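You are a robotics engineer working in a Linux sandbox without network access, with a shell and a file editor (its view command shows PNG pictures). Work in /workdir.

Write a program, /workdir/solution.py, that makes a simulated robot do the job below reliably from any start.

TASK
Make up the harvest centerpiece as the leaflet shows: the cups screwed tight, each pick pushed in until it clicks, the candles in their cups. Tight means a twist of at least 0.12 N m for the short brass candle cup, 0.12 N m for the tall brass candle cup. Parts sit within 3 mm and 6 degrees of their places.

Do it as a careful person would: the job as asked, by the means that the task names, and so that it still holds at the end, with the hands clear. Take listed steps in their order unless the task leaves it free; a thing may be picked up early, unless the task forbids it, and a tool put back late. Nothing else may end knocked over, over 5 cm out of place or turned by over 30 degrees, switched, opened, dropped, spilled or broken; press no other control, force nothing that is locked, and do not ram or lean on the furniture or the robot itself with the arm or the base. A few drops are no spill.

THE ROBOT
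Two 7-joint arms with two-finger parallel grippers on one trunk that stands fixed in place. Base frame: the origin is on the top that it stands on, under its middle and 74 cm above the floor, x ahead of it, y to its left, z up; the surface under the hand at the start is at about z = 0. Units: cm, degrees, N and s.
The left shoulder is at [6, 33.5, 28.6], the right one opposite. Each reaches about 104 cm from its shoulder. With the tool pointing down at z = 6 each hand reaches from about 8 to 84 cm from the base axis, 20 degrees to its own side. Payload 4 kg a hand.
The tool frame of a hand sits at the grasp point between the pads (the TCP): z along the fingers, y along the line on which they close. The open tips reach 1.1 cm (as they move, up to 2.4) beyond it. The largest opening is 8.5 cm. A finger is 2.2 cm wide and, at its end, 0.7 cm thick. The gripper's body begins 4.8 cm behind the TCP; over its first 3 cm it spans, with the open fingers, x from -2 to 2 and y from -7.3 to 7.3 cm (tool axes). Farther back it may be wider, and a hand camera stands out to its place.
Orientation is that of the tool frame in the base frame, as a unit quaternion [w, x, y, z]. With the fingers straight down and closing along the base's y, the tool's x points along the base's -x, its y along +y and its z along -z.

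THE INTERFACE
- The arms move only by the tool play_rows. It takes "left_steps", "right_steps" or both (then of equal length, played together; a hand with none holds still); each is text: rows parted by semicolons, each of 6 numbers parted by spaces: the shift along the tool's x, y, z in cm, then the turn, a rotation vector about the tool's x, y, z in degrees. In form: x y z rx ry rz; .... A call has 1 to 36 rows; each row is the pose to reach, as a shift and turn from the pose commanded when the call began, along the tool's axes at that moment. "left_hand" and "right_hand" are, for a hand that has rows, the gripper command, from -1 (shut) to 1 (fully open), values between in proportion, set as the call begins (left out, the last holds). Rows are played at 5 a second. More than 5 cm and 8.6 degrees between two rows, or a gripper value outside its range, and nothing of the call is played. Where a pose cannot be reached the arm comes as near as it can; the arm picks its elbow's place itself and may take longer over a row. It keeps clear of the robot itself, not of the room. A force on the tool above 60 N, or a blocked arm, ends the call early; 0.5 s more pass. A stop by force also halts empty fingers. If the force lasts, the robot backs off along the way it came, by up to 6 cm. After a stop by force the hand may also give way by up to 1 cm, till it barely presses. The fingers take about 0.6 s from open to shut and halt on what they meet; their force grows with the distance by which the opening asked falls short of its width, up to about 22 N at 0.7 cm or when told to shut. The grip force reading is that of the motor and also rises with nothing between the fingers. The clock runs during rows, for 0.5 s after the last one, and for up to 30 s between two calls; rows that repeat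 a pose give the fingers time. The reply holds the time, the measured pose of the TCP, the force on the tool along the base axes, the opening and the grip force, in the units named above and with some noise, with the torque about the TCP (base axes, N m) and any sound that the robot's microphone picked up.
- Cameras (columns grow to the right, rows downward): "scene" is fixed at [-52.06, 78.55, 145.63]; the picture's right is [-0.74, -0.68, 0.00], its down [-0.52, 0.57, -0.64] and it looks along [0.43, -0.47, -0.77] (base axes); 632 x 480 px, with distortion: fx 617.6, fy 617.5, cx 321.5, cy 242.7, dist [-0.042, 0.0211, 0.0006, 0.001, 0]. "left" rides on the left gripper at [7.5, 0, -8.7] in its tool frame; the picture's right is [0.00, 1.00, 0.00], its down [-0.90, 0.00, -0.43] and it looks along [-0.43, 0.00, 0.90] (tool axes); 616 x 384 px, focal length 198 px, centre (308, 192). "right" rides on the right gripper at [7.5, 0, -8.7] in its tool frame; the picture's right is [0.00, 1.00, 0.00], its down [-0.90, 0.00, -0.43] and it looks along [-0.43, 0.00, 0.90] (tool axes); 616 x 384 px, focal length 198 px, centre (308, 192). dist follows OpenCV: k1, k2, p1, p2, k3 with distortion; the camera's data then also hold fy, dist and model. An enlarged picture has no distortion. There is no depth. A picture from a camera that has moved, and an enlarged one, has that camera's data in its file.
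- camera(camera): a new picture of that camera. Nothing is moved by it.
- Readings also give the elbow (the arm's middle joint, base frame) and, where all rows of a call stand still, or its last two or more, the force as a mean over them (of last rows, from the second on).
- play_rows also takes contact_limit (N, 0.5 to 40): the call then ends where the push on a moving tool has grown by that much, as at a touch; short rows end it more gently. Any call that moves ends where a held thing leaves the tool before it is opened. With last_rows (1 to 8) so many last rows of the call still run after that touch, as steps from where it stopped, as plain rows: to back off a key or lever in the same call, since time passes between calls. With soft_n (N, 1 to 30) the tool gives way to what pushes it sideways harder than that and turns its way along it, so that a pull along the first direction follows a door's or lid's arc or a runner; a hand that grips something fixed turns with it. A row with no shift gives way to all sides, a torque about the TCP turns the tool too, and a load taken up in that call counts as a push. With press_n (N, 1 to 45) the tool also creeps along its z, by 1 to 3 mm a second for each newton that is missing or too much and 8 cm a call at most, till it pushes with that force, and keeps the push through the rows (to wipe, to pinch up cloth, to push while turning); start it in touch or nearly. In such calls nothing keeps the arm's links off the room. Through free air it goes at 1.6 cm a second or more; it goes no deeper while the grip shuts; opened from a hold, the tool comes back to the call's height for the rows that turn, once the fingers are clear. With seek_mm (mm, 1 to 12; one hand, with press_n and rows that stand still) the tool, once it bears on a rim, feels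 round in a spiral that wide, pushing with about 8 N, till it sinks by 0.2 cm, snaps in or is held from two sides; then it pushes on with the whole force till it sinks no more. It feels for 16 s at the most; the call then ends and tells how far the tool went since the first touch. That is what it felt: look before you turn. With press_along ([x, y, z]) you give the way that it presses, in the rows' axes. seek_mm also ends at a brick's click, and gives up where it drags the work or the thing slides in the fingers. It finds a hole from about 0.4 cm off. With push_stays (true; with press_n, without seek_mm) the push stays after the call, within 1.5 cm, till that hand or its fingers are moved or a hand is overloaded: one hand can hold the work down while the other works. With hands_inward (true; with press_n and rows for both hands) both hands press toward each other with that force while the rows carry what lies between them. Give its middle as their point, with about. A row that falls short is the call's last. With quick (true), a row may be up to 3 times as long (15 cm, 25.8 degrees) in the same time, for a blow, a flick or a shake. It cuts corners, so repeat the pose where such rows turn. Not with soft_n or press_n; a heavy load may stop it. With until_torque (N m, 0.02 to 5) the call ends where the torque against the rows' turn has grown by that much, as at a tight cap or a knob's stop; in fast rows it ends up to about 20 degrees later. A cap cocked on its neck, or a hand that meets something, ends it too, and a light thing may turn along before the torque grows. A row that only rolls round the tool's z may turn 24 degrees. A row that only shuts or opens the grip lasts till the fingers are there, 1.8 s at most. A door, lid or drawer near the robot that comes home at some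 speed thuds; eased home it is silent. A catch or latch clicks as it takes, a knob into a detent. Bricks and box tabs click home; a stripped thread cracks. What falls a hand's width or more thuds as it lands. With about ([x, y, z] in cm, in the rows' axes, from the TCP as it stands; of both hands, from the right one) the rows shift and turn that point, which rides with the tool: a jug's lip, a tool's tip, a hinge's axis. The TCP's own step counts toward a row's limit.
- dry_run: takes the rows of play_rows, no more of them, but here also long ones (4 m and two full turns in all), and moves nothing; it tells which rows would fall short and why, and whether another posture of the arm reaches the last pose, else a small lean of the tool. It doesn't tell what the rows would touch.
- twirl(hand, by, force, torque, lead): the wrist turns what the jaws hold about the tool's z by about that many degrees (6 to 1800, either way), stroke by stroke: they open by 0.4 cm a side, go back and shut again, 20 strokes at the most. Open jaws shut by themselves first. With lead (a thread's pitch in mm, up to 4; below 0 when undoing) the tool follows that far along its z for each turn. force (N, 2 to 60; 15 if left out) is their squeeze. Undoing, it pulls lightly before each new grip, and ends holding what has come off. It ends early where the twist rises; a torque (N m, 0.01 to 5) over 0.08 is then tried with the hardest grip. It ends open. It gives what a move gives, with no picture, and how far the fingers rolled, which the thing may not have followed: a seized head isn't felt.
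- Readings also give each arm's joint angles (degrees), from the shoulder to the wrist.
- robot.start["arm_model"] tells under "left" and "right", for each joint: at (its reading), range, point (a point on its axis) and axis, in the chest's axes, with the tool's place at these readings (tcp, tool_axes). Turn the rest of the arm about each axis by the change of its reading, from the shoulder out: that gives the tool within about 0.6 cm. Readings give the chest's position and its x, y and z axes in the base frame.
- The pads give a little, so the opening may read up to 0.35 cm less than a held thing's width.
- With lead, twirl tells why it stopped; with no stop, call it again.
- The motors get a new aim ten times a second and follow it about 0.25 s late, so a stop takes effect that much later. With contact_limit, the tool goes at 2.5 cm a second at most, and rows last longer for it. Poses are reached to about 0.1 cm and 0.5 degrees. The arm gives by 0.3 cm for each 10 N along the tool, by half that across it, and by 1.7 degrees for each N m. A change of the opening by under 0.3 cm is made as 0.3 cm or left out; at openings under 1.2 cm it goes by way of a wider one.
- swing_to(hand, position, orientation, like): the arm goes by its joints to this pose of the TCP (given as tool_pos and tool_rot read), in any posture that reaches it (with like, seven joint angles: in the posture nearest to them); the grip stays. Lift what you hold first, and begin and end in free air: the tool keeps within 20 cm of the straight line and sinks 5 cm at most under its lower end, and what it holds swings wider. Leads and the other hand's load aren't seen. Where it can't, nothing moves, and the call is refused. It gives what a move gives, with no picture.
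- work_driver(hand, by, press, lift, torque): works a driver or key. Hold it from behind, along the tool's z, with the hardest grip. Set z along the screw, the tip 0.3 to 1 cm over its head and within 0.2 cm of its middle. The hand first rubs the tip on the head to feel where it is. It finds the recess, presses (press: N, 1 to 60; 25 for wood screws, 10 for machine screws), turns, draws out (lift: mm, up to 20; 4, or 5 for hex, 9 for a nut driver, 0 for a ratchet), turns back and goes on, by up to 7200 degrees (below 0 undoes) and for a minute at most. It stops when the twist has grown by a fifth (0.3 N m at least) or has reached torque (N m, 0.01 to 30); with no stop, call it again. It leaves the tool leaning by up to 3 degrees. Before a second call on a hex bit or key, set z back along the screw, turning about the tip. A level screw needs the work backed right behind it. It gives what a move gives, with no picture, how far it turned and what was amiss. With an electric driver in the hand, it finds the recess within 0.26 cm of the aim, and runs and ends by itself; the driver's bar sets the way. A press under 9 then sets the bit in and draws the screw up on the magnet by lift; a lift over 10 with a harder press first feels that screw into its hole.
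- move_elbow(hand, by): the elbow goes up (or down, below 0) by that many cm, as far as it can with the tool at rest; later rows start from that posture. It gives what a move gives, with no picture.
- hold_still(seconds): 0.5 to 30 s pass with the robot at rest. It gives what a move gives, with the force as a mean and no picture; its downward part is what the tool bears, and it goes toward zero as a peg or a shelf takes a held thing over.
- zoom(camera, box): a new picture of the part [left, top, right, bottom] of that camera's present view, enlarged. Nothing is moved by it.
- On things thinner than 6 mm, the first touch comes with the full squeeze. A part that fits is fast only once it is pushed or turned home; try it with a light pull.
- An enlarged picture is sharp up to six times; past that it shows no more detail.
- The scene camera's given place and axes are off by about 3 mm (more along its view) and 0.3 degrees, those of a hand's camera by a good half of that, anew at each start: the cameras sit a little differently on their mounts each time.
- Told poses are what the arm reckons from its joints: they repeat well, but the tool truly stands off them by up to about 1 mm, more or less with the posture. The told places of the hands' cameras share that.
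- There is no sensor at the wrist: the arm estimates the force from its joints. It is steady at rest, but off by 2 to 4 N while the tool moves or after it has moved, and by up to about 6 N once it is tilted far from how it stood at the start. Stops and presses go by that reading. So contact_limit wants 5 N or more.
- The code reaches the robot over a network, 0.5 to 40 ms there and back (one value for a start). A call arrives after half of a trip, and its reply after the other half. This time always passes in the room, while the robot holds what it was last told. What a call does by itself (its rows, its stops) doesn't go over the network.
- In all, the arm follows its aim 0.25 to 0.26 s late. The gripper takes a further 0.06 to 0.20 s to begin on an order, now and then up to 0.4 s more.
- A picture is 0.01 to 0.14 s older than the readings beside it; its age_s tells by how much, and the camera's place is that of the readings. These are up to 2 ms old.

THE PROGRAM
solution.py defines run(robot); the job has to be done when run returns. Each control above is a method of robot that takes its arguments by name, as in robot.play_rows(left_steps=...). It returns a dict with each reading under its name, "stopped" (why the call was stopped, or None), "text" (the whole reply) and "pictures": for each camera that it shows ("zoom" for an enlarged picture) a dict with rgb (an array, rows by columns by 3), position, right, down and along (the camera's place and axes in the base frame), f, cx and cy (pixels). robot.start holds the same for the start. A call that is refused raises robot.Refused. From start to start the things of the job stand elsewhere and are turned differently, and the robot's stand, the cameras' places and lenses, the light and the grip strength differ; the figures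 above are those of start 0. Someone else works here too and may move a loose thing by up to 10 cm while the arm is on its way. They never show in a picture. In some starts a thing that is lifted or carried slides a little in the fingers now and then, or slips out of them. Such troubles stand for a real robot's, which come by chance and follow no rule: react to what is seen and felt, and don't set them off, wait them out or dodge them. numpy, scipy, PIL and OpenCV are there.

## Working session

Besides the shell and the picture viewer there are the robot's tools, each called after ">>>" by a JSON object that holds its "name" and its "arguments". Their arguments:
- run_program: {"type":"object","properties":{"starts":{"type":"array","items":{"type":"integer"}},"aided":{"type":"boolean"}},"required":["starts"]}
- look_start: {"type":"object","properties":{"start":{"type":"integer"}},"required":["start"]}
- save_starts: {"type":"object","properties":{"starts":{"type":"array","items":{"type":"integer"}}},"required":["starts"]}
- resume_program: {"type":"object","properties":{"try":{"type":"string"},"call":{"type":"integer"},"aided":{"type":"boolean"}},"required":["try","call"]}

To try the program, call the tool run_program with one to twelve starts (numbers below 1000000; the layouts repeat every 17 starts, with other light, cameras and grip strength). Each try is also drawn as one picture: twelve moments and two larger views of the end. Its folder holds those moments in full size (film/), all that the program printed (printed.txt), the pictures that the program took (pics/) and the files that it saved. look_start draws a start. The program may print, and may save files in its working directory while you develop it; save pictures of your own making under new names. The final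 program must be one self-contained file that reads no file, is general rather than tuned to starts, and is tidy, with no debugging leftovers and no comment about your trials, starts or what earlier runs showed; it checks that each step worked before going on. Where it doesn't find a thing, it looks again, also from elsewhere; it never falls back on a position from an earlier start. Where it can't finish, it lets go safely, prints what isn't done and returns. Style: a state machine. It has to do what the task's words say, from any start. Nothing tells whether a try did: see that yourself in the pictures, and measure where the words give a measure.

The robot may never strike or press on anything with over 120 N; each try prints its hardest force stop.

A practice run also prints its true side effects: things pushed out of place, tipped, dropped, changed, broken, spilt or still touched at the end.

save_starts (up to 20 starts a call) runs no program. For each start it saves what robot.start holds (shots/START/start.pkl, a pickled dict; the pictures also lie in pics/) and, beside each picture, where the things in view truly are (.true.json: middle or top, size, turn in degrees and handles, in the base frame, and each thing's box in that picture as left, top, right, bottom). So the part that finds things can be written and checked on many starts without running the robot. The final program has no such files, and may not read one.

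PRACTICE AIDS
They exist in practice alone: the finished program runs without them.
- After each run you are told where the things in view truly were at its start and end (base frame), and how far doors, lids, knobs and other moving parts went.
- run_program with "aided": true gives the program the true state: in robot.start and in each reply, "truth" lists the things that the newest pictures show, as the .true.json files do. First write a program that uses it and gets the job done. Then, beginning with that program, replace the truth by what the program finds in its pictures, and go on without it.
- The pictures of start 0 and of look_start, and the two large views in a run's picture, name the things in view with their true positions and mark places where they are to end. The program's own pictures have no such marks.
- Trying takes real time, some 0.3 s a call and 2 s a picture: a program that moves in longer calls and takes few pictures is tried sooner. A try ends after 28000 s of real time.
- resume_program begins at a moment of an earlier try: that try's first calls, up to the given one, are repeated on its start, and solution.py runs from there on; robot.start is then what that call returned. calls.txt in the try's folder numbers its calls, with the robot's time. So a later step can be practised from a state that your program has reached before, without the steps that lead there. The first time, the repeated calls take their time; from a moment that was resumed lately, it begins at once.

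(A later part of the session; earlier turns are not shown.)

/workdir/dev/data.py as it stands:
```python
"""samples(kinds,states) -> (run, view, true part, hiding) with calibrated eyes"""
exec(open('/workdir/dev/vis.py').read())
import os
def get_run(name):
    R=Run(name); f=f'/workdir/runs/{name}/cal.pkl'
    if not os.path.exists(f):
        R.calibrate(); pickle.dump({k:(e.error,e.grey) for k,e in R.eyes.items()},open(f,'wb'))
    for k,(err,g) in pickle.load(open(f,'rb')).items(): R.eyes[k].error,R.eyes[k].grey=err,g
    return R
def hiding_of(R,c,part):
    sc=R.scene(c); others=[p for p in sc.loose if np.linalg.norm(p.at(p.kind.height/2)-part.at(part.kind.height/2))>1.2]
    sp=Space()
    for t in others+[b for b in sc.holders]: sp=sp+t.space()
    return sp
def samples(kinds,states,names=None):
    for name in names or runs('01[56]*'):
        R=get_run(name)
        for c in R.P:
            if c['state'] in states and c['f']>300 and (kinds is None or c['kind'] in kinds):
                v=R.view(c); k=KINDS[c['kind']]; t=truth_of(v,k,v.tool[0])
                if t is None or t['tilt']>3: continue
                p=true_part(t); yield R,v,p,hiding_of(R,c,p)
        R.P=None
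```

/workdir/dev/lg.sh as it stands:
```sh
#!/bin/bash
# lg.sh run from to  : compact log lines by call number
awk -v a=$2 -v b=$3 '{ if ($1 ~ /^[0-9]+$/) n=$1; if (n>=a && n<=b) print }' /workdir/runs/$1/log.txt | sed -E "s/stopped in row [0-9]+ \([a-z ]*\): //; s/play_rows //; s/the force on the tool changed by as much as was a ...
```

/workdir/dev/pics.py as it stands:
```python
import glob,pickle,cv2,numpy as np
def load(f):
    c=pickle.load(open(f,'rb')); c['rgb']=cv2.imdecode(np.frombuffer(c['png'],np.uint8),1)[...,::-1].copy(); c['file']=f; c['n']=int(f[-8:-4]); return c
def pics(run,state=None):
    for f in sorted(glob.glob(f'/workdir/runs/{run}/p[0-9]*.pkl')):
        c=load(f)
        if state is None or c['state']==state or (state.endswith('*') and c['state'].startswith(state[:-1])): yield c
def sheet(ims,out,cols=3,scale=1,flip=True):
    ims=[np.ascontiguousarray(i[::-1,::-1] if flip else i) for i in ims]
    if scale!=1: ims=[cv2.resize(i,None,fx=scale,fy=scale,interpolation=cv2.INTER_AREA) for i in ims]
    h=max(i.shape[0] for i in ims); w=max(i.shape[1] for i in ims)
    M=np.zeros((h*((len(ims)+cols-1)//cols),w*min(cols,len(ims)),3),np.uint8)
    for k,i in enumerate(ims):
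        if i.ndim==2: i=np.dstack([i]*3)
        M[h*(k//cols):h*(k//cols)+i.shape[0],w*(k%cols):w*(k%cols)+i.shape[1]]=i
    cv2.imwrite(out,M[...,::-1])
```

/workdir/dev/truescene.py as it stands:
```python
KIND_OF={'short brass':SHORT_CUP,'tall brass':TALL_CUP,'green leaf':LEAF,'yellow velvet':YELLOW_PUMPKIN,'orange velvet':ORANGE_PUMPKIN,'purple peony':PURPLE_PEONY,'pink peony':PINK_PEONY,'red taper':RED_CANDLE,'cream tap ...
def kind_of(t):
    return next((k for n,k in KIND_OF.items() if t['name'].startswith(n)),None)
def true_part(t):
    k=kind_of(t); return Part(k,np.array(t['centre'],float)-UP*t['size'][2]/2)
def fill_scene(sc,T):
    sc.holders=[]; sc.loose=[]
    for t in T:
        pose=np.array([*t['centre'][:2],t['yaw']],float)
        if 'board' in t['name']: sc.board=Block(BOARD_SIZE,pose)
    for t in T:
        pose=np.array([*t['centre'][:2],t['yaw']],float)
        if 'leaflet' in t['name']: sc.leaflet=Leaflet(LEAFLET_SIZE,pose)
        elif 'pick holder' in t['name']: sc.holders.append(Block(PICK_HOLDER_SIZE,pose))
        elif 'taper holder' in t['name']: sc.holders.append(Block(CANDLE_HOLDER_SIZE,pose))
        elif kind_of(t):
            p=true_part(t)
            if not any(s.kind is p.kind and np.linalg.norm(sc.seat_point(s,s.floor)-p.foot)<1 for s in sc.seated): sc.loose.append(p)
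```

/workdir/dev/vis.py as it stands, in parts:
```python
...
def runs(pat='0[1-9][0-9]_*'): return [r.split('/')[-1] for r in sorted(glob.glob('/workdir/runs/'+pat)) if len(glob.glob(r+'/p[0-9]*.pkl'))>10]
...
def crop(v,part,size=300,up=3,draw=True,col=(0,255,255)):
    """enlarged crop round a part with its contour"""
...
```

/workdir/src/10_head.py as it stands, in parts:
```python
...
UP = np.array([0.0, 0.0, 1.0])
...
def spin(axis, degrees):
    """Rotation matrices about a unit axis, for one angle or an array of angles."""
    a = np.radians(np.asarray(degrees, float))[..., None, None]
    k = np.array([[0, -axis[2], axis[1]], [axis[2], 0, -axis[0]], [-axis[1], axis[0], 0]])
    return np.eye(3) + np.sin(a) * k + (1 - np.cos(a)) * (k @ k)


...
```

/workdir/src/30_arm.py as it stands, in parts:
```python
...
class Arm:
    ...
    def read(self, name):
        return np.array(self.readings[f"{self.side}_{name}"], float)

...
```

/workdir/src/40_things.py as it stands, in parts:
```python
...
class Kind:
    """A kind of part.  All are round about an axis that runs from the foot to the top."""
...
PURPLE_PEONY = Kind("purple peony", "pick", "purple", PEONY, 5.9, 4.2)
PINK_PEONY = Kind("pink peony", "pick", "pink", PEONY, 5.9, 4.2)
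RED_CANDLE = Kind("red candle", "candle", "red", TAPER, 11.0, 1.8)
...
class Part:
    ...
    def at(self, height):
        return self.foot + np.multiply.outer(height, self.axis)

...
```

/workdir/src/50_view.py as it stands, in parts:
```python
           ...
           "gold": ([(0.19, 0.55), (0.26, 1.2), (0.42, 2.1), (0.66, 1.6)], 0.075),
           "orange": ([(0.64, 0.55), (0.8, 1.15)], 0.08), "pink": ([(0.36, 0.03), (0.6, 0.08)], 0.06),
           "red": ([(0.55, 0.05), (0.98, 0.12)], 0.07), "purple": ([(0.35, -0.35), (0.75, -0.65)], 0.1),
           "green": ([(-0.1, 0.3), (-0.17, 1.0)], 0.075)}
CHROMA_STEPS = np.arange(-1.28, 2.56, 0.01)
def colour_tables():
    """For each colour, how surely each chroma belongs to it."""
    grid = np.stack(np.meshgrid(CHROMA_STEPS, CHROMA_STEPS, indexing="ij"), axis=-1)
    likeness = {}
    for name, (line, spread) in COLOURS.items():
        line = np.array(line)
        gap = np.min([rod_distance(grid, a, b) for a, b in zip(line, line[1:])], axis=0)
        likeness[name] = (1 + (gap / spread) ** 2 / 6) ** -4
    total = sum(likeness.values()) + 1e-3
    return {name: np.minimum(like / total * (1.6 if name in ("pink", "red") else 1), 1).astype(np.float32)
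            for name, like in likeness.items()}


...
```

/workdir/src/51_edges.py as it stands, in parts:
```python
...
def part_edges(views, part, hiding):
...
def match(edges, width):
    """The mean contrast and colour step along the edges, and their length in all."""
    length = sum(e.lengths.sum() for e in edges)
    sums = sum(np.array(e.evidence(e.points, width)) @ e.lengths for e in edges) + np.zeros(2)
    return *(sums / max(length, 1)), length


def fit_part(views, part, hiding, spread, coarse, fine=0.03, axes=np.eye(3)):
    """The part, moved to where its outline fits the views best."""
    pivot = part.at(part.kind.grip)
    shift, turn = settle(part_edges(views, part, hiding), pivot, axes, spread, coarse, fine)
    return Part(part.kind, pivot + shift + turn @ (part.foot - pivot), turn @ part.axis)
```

```bash
cd /workdir && python3 - <<'E'
p='src/50_view.py'; s=open(p).read()
s=s.replace('''"orange": ([(0.64, 0.55), (0.8, 1.15)], 0.08), "pink": ([(0.36, 0.03), (0.6, 0.08)], 0.06),
           "red": ([(0.55, 0.05), (0.98, 0.12)], 0.07), "purple": ([(0.35, -0.35), (0.75, -0.65)], 0.1),
           "green": ([(-0.1, 0.3), (-0.17, 1.0)], 0.075)}''','''"orange": ([(0.64, 0.55), (0.8, 1.15)], 0.08), "red": ([(0.32, 0.03), (0.98, 0.12)], 0.065),
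           "purple": ([(0.35, -0.35), (0.75, -0.65)], 0.1), "green": ([(-0.1, 0.3), (-0.17, 1.0)], 0.075)}''')
s=s.replace('''    return {name: np.minimum(like / total * (1.6 if name in ("pink", "red") else 1), 1).astype(np.float32)
            for name, like in likeness.items()}''','''    return {name: np.float32(like / total) for name, like in likeness.items()}''')
open(p,'w').write(s)
p='src/40_things.py'; s=open(p).read()
s=s.replace('"pink peony", "pick", "pink"','"pink peony", "pick", "red"')
open(p,'w').write(s)
E
cat > dev/evalfit.py <<'E'
"""evalfit.py locate|held 'cfg1' 'cfg2'.. : errors of the outline fit from perturbed starts, in heading-aligned frame"""
exec(open('/workdir/dev/data.py').read())
cv2.setNumThreads(1); mode=sys.argv[1]; cfgs=sys.argv[2:] or ['']; res={}; worst=[]; n=0
for R,v,p,h in samples(None,('approach',) if mode=='locate' else ('grasp','aim'),runs(os.environ.get('RUNS','01[56]*'))):
  k=p.kind; T=v.tool[1]; F=np.column_stack([np.cross(T[:,1],UP),T[:,1],UP]); n+=1
  if mode!='locate' and (p.foot[2]<1 or v.c['hold'] is None): continue
  for ci,cfg in enumerate(cfgs):
    HELD=[.2,.05,.35,.5,1.5,0]; COARSE=.15; LOC=.6; exec(cfg); rng=np.random.default_rng(n)
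    for slid in ((0,) if mode=='locate' else (0,1)):
        if mode=='locate':
            q0=Part(k,p.foot+np.r_[rng.normal(size=2)*.4,0]); q=fit_part([v],q0,h,[LOC,LOC,0,0,0,0],.25)
        else:
            g=p.at(k.grip); turn=spin(T[:,1],rng.normal()*(1.5 if slid else .3)); g2=g+F@(rng.normal(size=3)*[.15 if slid else .07,.03,.1 if slid else .04]+[0,0,.4*slid])
            q0=Part(k,g2+turn@(p.foot-g),turn@UP); q=fit_part([v],q0,h,HELD,COARSE,axes=F)
        e=np.r_[F.T@(q.foot-p.foot),np.degrees(F.T@q.axis)[:2],match(part_edges([v],q,h),.1)]
        res.setdefault((ci,k.name.split()[-1],slid),[]).append(e)
        if ci==len(cfgs)-1: worst.append((np.hypot(*e[:2])/{'cup':1,'pick':2,'candle':1.3}[k.family],R.name,v.c['n'],crop(v,q,400)))
        worst=sorted(worst,key=lambda w:-w[0])[:8]
np.set_printoptions(precision=2,suppress=True,linewidth=200)
for k in sorted(res):
    e=np.array(res[k]); print('%d %-8s%d %3d'%(*k,len(e)),'mean',e.mean(0)[[0,2,3]],'sd',e.std(0)[:4],'max',np.abs(e).max(0)[:2],*(('match min',e.min(0)[5:]) if k[0]==k[2]==0 else ()))
print([(round(float(w[0]),2),w[1][-2:],w[2]) for w in worst]); sheet([w[3] for w in worst],f'/workdir/dev/{mode}.png',4)
E
export OMP_NUM_THREADS=1; timeout 550 python3 dev/evalfit.py locate > /tmp/e1.txt 2>&1 & timeout 550 python3 dev/evalfit.py held 'STIFF,CORE,ROUGH=.3,1,.5' 'STIFF,CORE,ROUGH=.3,3,.3' > /tmp/e2.txt 2>&1; wait; cat /tmp/e1.txt /tmp/e2.txt
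```

```text
0 candle  0  30 mean [-0.04  0.    0.  ] sd [0.08 0.07 0.   0.  ] max [0.22 0.17] match min [ 0.27  0.55 12.99]
0 cup     0  51 mean [0.06 0.   0.  ] sd [0.08 0.08 0.   0.  ] max [0.27 0.22] match min [0.49 0.47 6.8 ]
0 peony   0  24 mean [0.04 0.   0.  ] sd [0.09 0.07 0.   0.  ] max [0.19 0.13] match min [ 0.62  0.51 13.2 ]
0 pick    0  20 mean [0.02 0.   0.  ] sd [0.08 0.05 0.   0.  ] max [0.23 0.09] match min [ 0.6   0.44 12.65]
0 pumpkin 0  24 mean [ 0. -0.  0.] sd [0.08 0.06 0.   0.  ] max [0.16 0.22] match min [ 0.53  0.48 15.37]
[(0.27, '13', 148), (0.24, '13', 90), (0.22, '20', 73), (0.22, '24', 45), (0.21, '24', 164), (0.19, '24', 104), (0.18, '10', 117), (0.17, 't5', 369)]
0 candle  0  60 mean [-0.06  0.14 -0.22] sd [0.13 0.09 0.17 0.66] max [0.33 0.24] match min [ 0.31  0.35 11.37]
0 candle  1  60 mean [-0.15  0.35  0.36] sd [0.11 0.09 0.15 0.98] max [0.4  0.24]
0 cup     0  98 mean [ 0.02  0.11 -0.57] sd [0.08 0.08 0.09 0.77] max [0.29 0.22] match min [ 0.46  0.39 18.27]
0 cup     1  98 mean [ 0.02  0.12 -0.62] sd [0.08 0.08 0.09 0.79] max [0.28 0.23]
0 peony   0  43 mean [ 0.03 -0.05 -0.15] sd [0.09 0.07 0.06 0.32] max [0.24 0.28] match min [ 0.53  0.28 12.53]
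0 peony   1  43 mean [-0.04  0.01 -0.02] sd [0.16 0.07 0.09 1.25] max [0.58 0.28]
0 pick    0  40 mean [ 0.04  0.   -0.03] sd [0.09 0.03 0.13 0.31] max [0.23 0.07] match min [ 0.43  0.15 11.72]
0 pick    1  40 mean [ 0.01  0.12 -0.03] sd [0.21 0.03 0.22 1.56] max [0.54 0.06]
0 pumpkin 0  41 mean [-0.   -0.02  0.16] sd [0.07 0.07 0.06 0.37] max [0.14 0.29] match min [ 0.54  0.34 11.58]
0 pumpkin 1  41 mean [-0.05  0.04 -0.08] sd [0.15 0.07 0.1  1.2 ] max [0.32 0.29]
1 candle  0  60 mean [-0.02  0.05 -0.05] sd [0.1  0.09 0.08 0.48] max [0.27 0.26]
1 candle  1  60 mean [-0.14  0.38  0.47] sd [0.15 0.09 0.11 1.29] max [0.44 0.25]
1 cup     0  98 mean [ 0.02  0.1  -0.5 ] sd [0.08 0.07 0.08 0.59] max [0.29 0.22]
1 cup     1  98 mean [ 0.01  0.12 -0.63] sd [0.08 0.07 0.09 0.74] max [0.29 0.21]
1 peony   0  43 mean [ 0.   -0.03  0.05] sd [0.07 0.06 0.06 0.28] max [0.15 0.29]
1 peony   1  43 mean [-0.01  0.01  0.05] sd [0.22 0.06 0.15 1.64] max [0.57 0.23]
1 pick    0  40 mean [0.   0.   0.04] sd [0.08 0.02 0.05 0.24] max [0.19 0.06]
1 pick    1  40 mean [0.   0.28 0.03] sd [0.26 0.03 0.22 1.78] max [0.54 0.06]
1 pumpkin 0  41 mean [ 0.02 -0.03 -0.04] sd [0.07 0.06 0.06 0.29] max [0.18 0.28]
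1 pumpkin 1  41 mean [-0.    0.05 -0.22] sd [0.21 0.06 0.14 1.65] max [0.4  0.29]
[(0.34, '10', 330), (0.3, 't1', 420), (0.29, 't1', 157), (0.29, 't1', 157), (0.29, '21', 523), (0.29, 't5', 378), (0.28, '23', 471), (0.28, '26', 282)]
```

```bash
cd /workdir && for r in runs/01[56]_*; do echo -n "${r:5} snap at: "; grep -E "click.*heard" $r/log.txt | sed -E "s/.*'(press_n|contact_limit)': ([0-9]+).*/\2/" | tr '\n' ' '; echo -n " rolled: "; grep twirl $r/log.txt | sed -E 's/.*fingers rolled: *(-?[0-9.]+).*/\1/' | tr '\n' ' '; echo; done; dev/lg.sh 016_start21 1 600 330 | grep -E "screw" | head -8;  dev/lg.sh 016_start21 1 600 200 | grep -E "click" | head -12
```

```text
015_start1 snap at: 10 10 10 10 10 10  rolled: 880.0 193.0 2.0 890.0 181.0 2.0 880.0 184.0 0.0 
015_start10 snap at: 10 10 15 10 15 15  rolled: 870.0 193.0 1.0 900.0 173.0 1.0 1000.0 71.0 1.0 
015_start13 snap at: 15 10 15 10 15 15  rolled: 910.0 144.0 2.0 820.0 255.0 1.0 890.0 141.0 2.0 
015_start5 snap at: 10 10 10 23 10 19  rolled: 920.0 151.0 2.0 830.0 235.0 2.0 900.0 144.0 2.0 
016_start20 snap at: 15 10 15 10 15 10  rolled: 870.0 193.0 2.0 910.0 171.0 2.0 1030.0 47.0 2.0 
016_start21 snap at: 10 10 15 10 10  rolled: 950.0 120.0 2.0 940.0 143.0 2.0 840.0 219.0 2.0 
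016_start23 snap at: 15 19 10 15 10  rolled: 890.0 181.0 1.0 920.0 143.0 2.0 850.0 223.0 2.0 
016_start24 snap at: 10 10 10 8 8  rolled: 950.0 105.0 2.0 830.0 244.0 2.0 900.0 181.0 0.0 
016_start25 snap at: 10 10 10 10 15  rolled: 870.0 193.0 2.0 970.0 95.0 2.0 890.0 180.0 1.0 
016_start26 snap at: 15 10 10 10 10 10  rolled: 880.0 193.0 1.0 890.0 181.0 2.0 900.0 143.0 2.0 
60 111.7 screw.lower left {contact_limit: 7} p [27.53,8.29,6.89] w 2.84 F [-1.3,-0.1,0.5] q [48,27,-1,126,1,27,1] TOUCH HELD d=[0.01,0.02,-0.05] tilt 0/0
61 113.6 screw.press left {press_n: 5} p [27.53,8.29,6.89] w 2.84 F [-1.7,0.4,3.1] q [48,27,-1,126,1,27,1]  HELD d=[0.01,0.02,-0.05] tilt 0/0
62 176.6 screw twirl left {by: 1300} p [27.48,8.3,6.53] w 4.25 F [-2.6,0.2,-1.3] q [5,50,-68,126,63,53,167] fingers rolled: 950.0 | strokes: 6 HELD d=[0.01,0.02,-0.11] tilt 0/1
63 201.9 screw twirl left {by: 1300} p [27.6,8.34,6.5] w 4.28 F [-1.3,-0.1,-1.0] q [17,36,-45,126,46,36,82] fingers rolled: 120.0 | strokes: 3 | stopped: the twist at the wrist rose to the torque asked for HELD d=[0.12,-0.04,-0.04] tilt 0/0
64 213.5 screw twirl left {by: 1300} p [27.6,8.34,6.5] w 4.32 F [-1.7,2.7,-0.8] q [15,37,-47,126,48,37,89] fingers rolled: 2.0 | strokes: 2 | stopped: the twist at the wrist rose to the torque asked for HELD d=[0.12,-0.05,-0.04] tilt 0/0
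116 280.4 screw.lower right {contact_limit: 7} p [22.87,31.83,6.9] w 2.88 F [0.8,2.7,1.0] q [76,62,1,47,-1,71,45]  HELD d=[-0.0,0.02,-0.04] tilt 0/0
117 282.3 screw.press right {press_n: 5} p [22.87,31.83,6.9] w 2.88 F [-0.1,2.5,3.6] q [76,62,1,47,-1,71,45]  HELD d=[-0.0,0.02,-0.04] tilt 0/0
118 345.3 screw twirl right {by: 1300} p [22.94,31.8,6.51] w 4.25 F [-1.6,1.9,1.4] q [84,63,25,50,-24,71,-164] fingers rolled: 940.0 | strokes: 6 HELD d=[0.07,0.05,-0.13] tilt 0/1
205 610.6 click.lower left {contact_limit: 7} p [26.91,14.16,7.01] w 3.44 F [0.2,-0.1,-0.4] q [49,33,-1,119,10,47,12]  HELD d=[-0.02,-0.02,-0.04] tilt 1/0
206 612.5 click.press left {press_n: 10} p [26.88,14.19,6.54] w 3.44 F [-2.3,1.1,9.3] q [49,34,-1,119,10,46,12] heard: snap HELD d=[0.03,-0.04,-0.02] tilt 1/0
207 614.4 click.press left {press_n: 9} p [26.88,14.18,6.54] w 3.44 F [-2.0,0.9,9.4] q [49,34,-1,119,10,46,12]  HELD d=[0.02,-0.04,-0.02] tilt 1/0
231 647.7 click.lower left {contact_limit: 7} p [24.6,26.04,7.16] w 3.53 F [-1.8,0.1,-0.2] q [36,30,0,131,15,43,11]  HELD d=[0.05,0.03,-0.01] tilt 0/0
232 649.6 click.press left {press_n: 10} p [24.59,26.03,6.61] w 3.53 F [-3.0,0.1,9.4] q [36,31,0,132,15,41,10] heard: snap HELD d=[0.06,0.02,0.04] tilt 0/0
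233 651.5 click.press left {press_n: 9} p [24.59,26.03,6.61] w 3.53 F [-2.8,0.1,9.4] q [36,31,0,132,15,41,10]  HELD d=[0.06,0.02,0.04] tilt 0/0
258 690.0 click.lower right {contact_limit: 7} p [17.73,32.83,6.95] w 4.16 F [1.2,2.3,1.4] q [68,66,-2,43,-24,77,-72]  HELD d=[-0.04,0.06,0.11] tilt 0/0
259 692.0 click.press right {press_n: 10} p [17.75,32.85,6.6] w 4.16 F [1.0,-2.4,10.0] q [68,67,-2,43,-24,77,-72]  HELD d=[0.01,0.06,0.03] tilt 0/0
260 693.9 click.press right {press_n: 15} p [17.77,32.81,6.47] w 4.16 F [0.7,-4.8,14.4] q [68,67,-2,43,-24,76,-72] heard: snap HELD d=[-0.03,0.03,0.01] tilt 0/0
261 695.8 click.press right {press_n: 9} p [17.77,32.8,6.47] w 4.16 F [1.1,-2.3,8.7] q [68,67,-2,43,-24,76,-72]  HELD d=[-0.03,0.02,0.01] tilt 0/0
289 734.4 click.lower left {contact_limit: 7} p [21.24,14.5,7.03] w 4.16 F [-2.5,-0.4,-1.1] q [31,28,-2,132,-22,36,-24]  HELD d=[-0.04,-0.03,0.05] tilt 0/0
290 736.3 click.press left {press_n: 10} p [21.29,14.48,6.52] w 4.16 F [-1.4,-2.4,9.5] q [31,29,-2,132,-22,36,-23] heard: snap HELD d=[-0.11,0.04,0.06] tilt 0/0
```

```bash
cd /workdir && cat > /tmp/t9.py <<'E'
exec(open('/workdir/dev/data.py').read())
cv2.setNumThreads(1); S=[]
for R,v,p,h in samples(['short cup','tall cup'],('grasp','aim'),runs('016*')):
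    if p.foot[2]>1 and np.random.rand()<.5: v.c=None; S.append((v,p,h))
print(len(S))
for rings in [((0,1.5),(.2,1.1)),((0,1.5),(.3,1.1)),((0,1.5),(.12,1.1)),((0,1.5),(.2,1.13)),((0,1.5),(.2,1.07)),((0,1.5),(.26,1.13)),((0,1.5),)]:
    Kind.rings=property(lambda s:tuple((s.height-d,r) for d,r in rings)); E=[]
    for v,p,h in S:
        T=v.tool[1]; F=np.column_stack([np.cross(T[:,1],UP),T[:,1],UP]); q=fit_part([v],p,h,[.2,.1,.35,.5,1.5,0],.1,.02,axes=F); m=match(part_edges([v],q,h),.02)
        E.append(np.r_[F.T@(q.foot-p.foot),np.degrees(F.T@q.axis)[0],(m[0]+m[1])*m[2],(T.T@(q.at(q.kind.grip)-v.tool[0]))])
    print(rings,np.mean(E,0).round(2),np.std(E,0).round(2),flush=True)
E
timeout 500 python3 /tmp/t9.py
```

```text
27
((0, 1.5), (0.2, 1.1)) [ 1.000e-02 -1.000e-02  1.100e-01 -7.200e-01  2.554e+01  3.000e-02
 -2.000e-02 -1.000e-01] [0.07 0.08 0.07 0.39 3.48 0.1  0.05 0.05]
((0, 1.5), (0.3, 1.1)) [ 0.000e+00 -1.000e-02  1.100e-01 -2.200e-01  2.436e+01 -0.000e+00
 -2.000e-02 -1.000e-01] [0.07 0.08 0.08 0.91 2.48 0.12 0.05 0.07]
((0, 1.5), (0.12, 1.1)) [ 0.000e+00 -1.000e-02  1.300e-01 -9.500e-01  2.282e+01  5.000e-02
 -2.000e-02 -1.200e-01] [0.07 0.08 0.08 0.47 3.04 0.1  0.05 0.06]
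((0, 1.5), (0.2, 1.13)) [ 1.000e-02 -2.000e-02  9.000e-02 -3.900e-01  2.351e+01  0.000e+00
 -2.000e-02 -8.000e-02] [0.07 0.08 0.08 0.63 3.28 0.11 0.05 0.06]
((0, 1.5), (0.2, 1.07)) [-1.00e-02 -1.00e-02  1.40e-01 -7.90e-01  2.57e+01  6.00e-02 -2.00e-02
 -1.30e-01] [0.07 0.08 0.07 0.37 3.13 0.1  0.05 0.06]
((0, 1.5), (0.26, 1.13)) [ 1.000e-02 -1.000e-02  8.000e-02 -1.700e-01  2.523e+01 -1.000e-02
 -2.000e-02 -8.000e-02] [0.07 0.08 0.08 0.85 3.34 0.12 0.05 0.06]
((0, 1.5),) [-0.000e+00 -1.000e-02  1.300e-01 -6.600e-01  1.986e+01  4.000e-02
 -2.000e-02 -1.200e-01] [0.07 0.08 0.08 0.35 2.77 0.11 0.05 0.06]
```

```bash
cd /workdir && cat > /tmp/t9.py <<'E'
exec(open('/workdir/dev/vis.py').read())
E=np.array([np.r_[Eye.AXES@e[:3],Eye.AXES@e[3:]] for n in runs('01[56]*') for e,g in pickle.load(open(f'/workdir/runs/{n}/cal.pkl','rb')).values()])
print(E.mean(0).round(3),E.std(0).round(3))
E
timeout 100 python3 /tmp/t9.py
```

```text
[ 0.015 -0.03  -0.108 -0.005 -0.005  0.002] [0.103 0.107 0.199 0.081 0.074 0.012]
```

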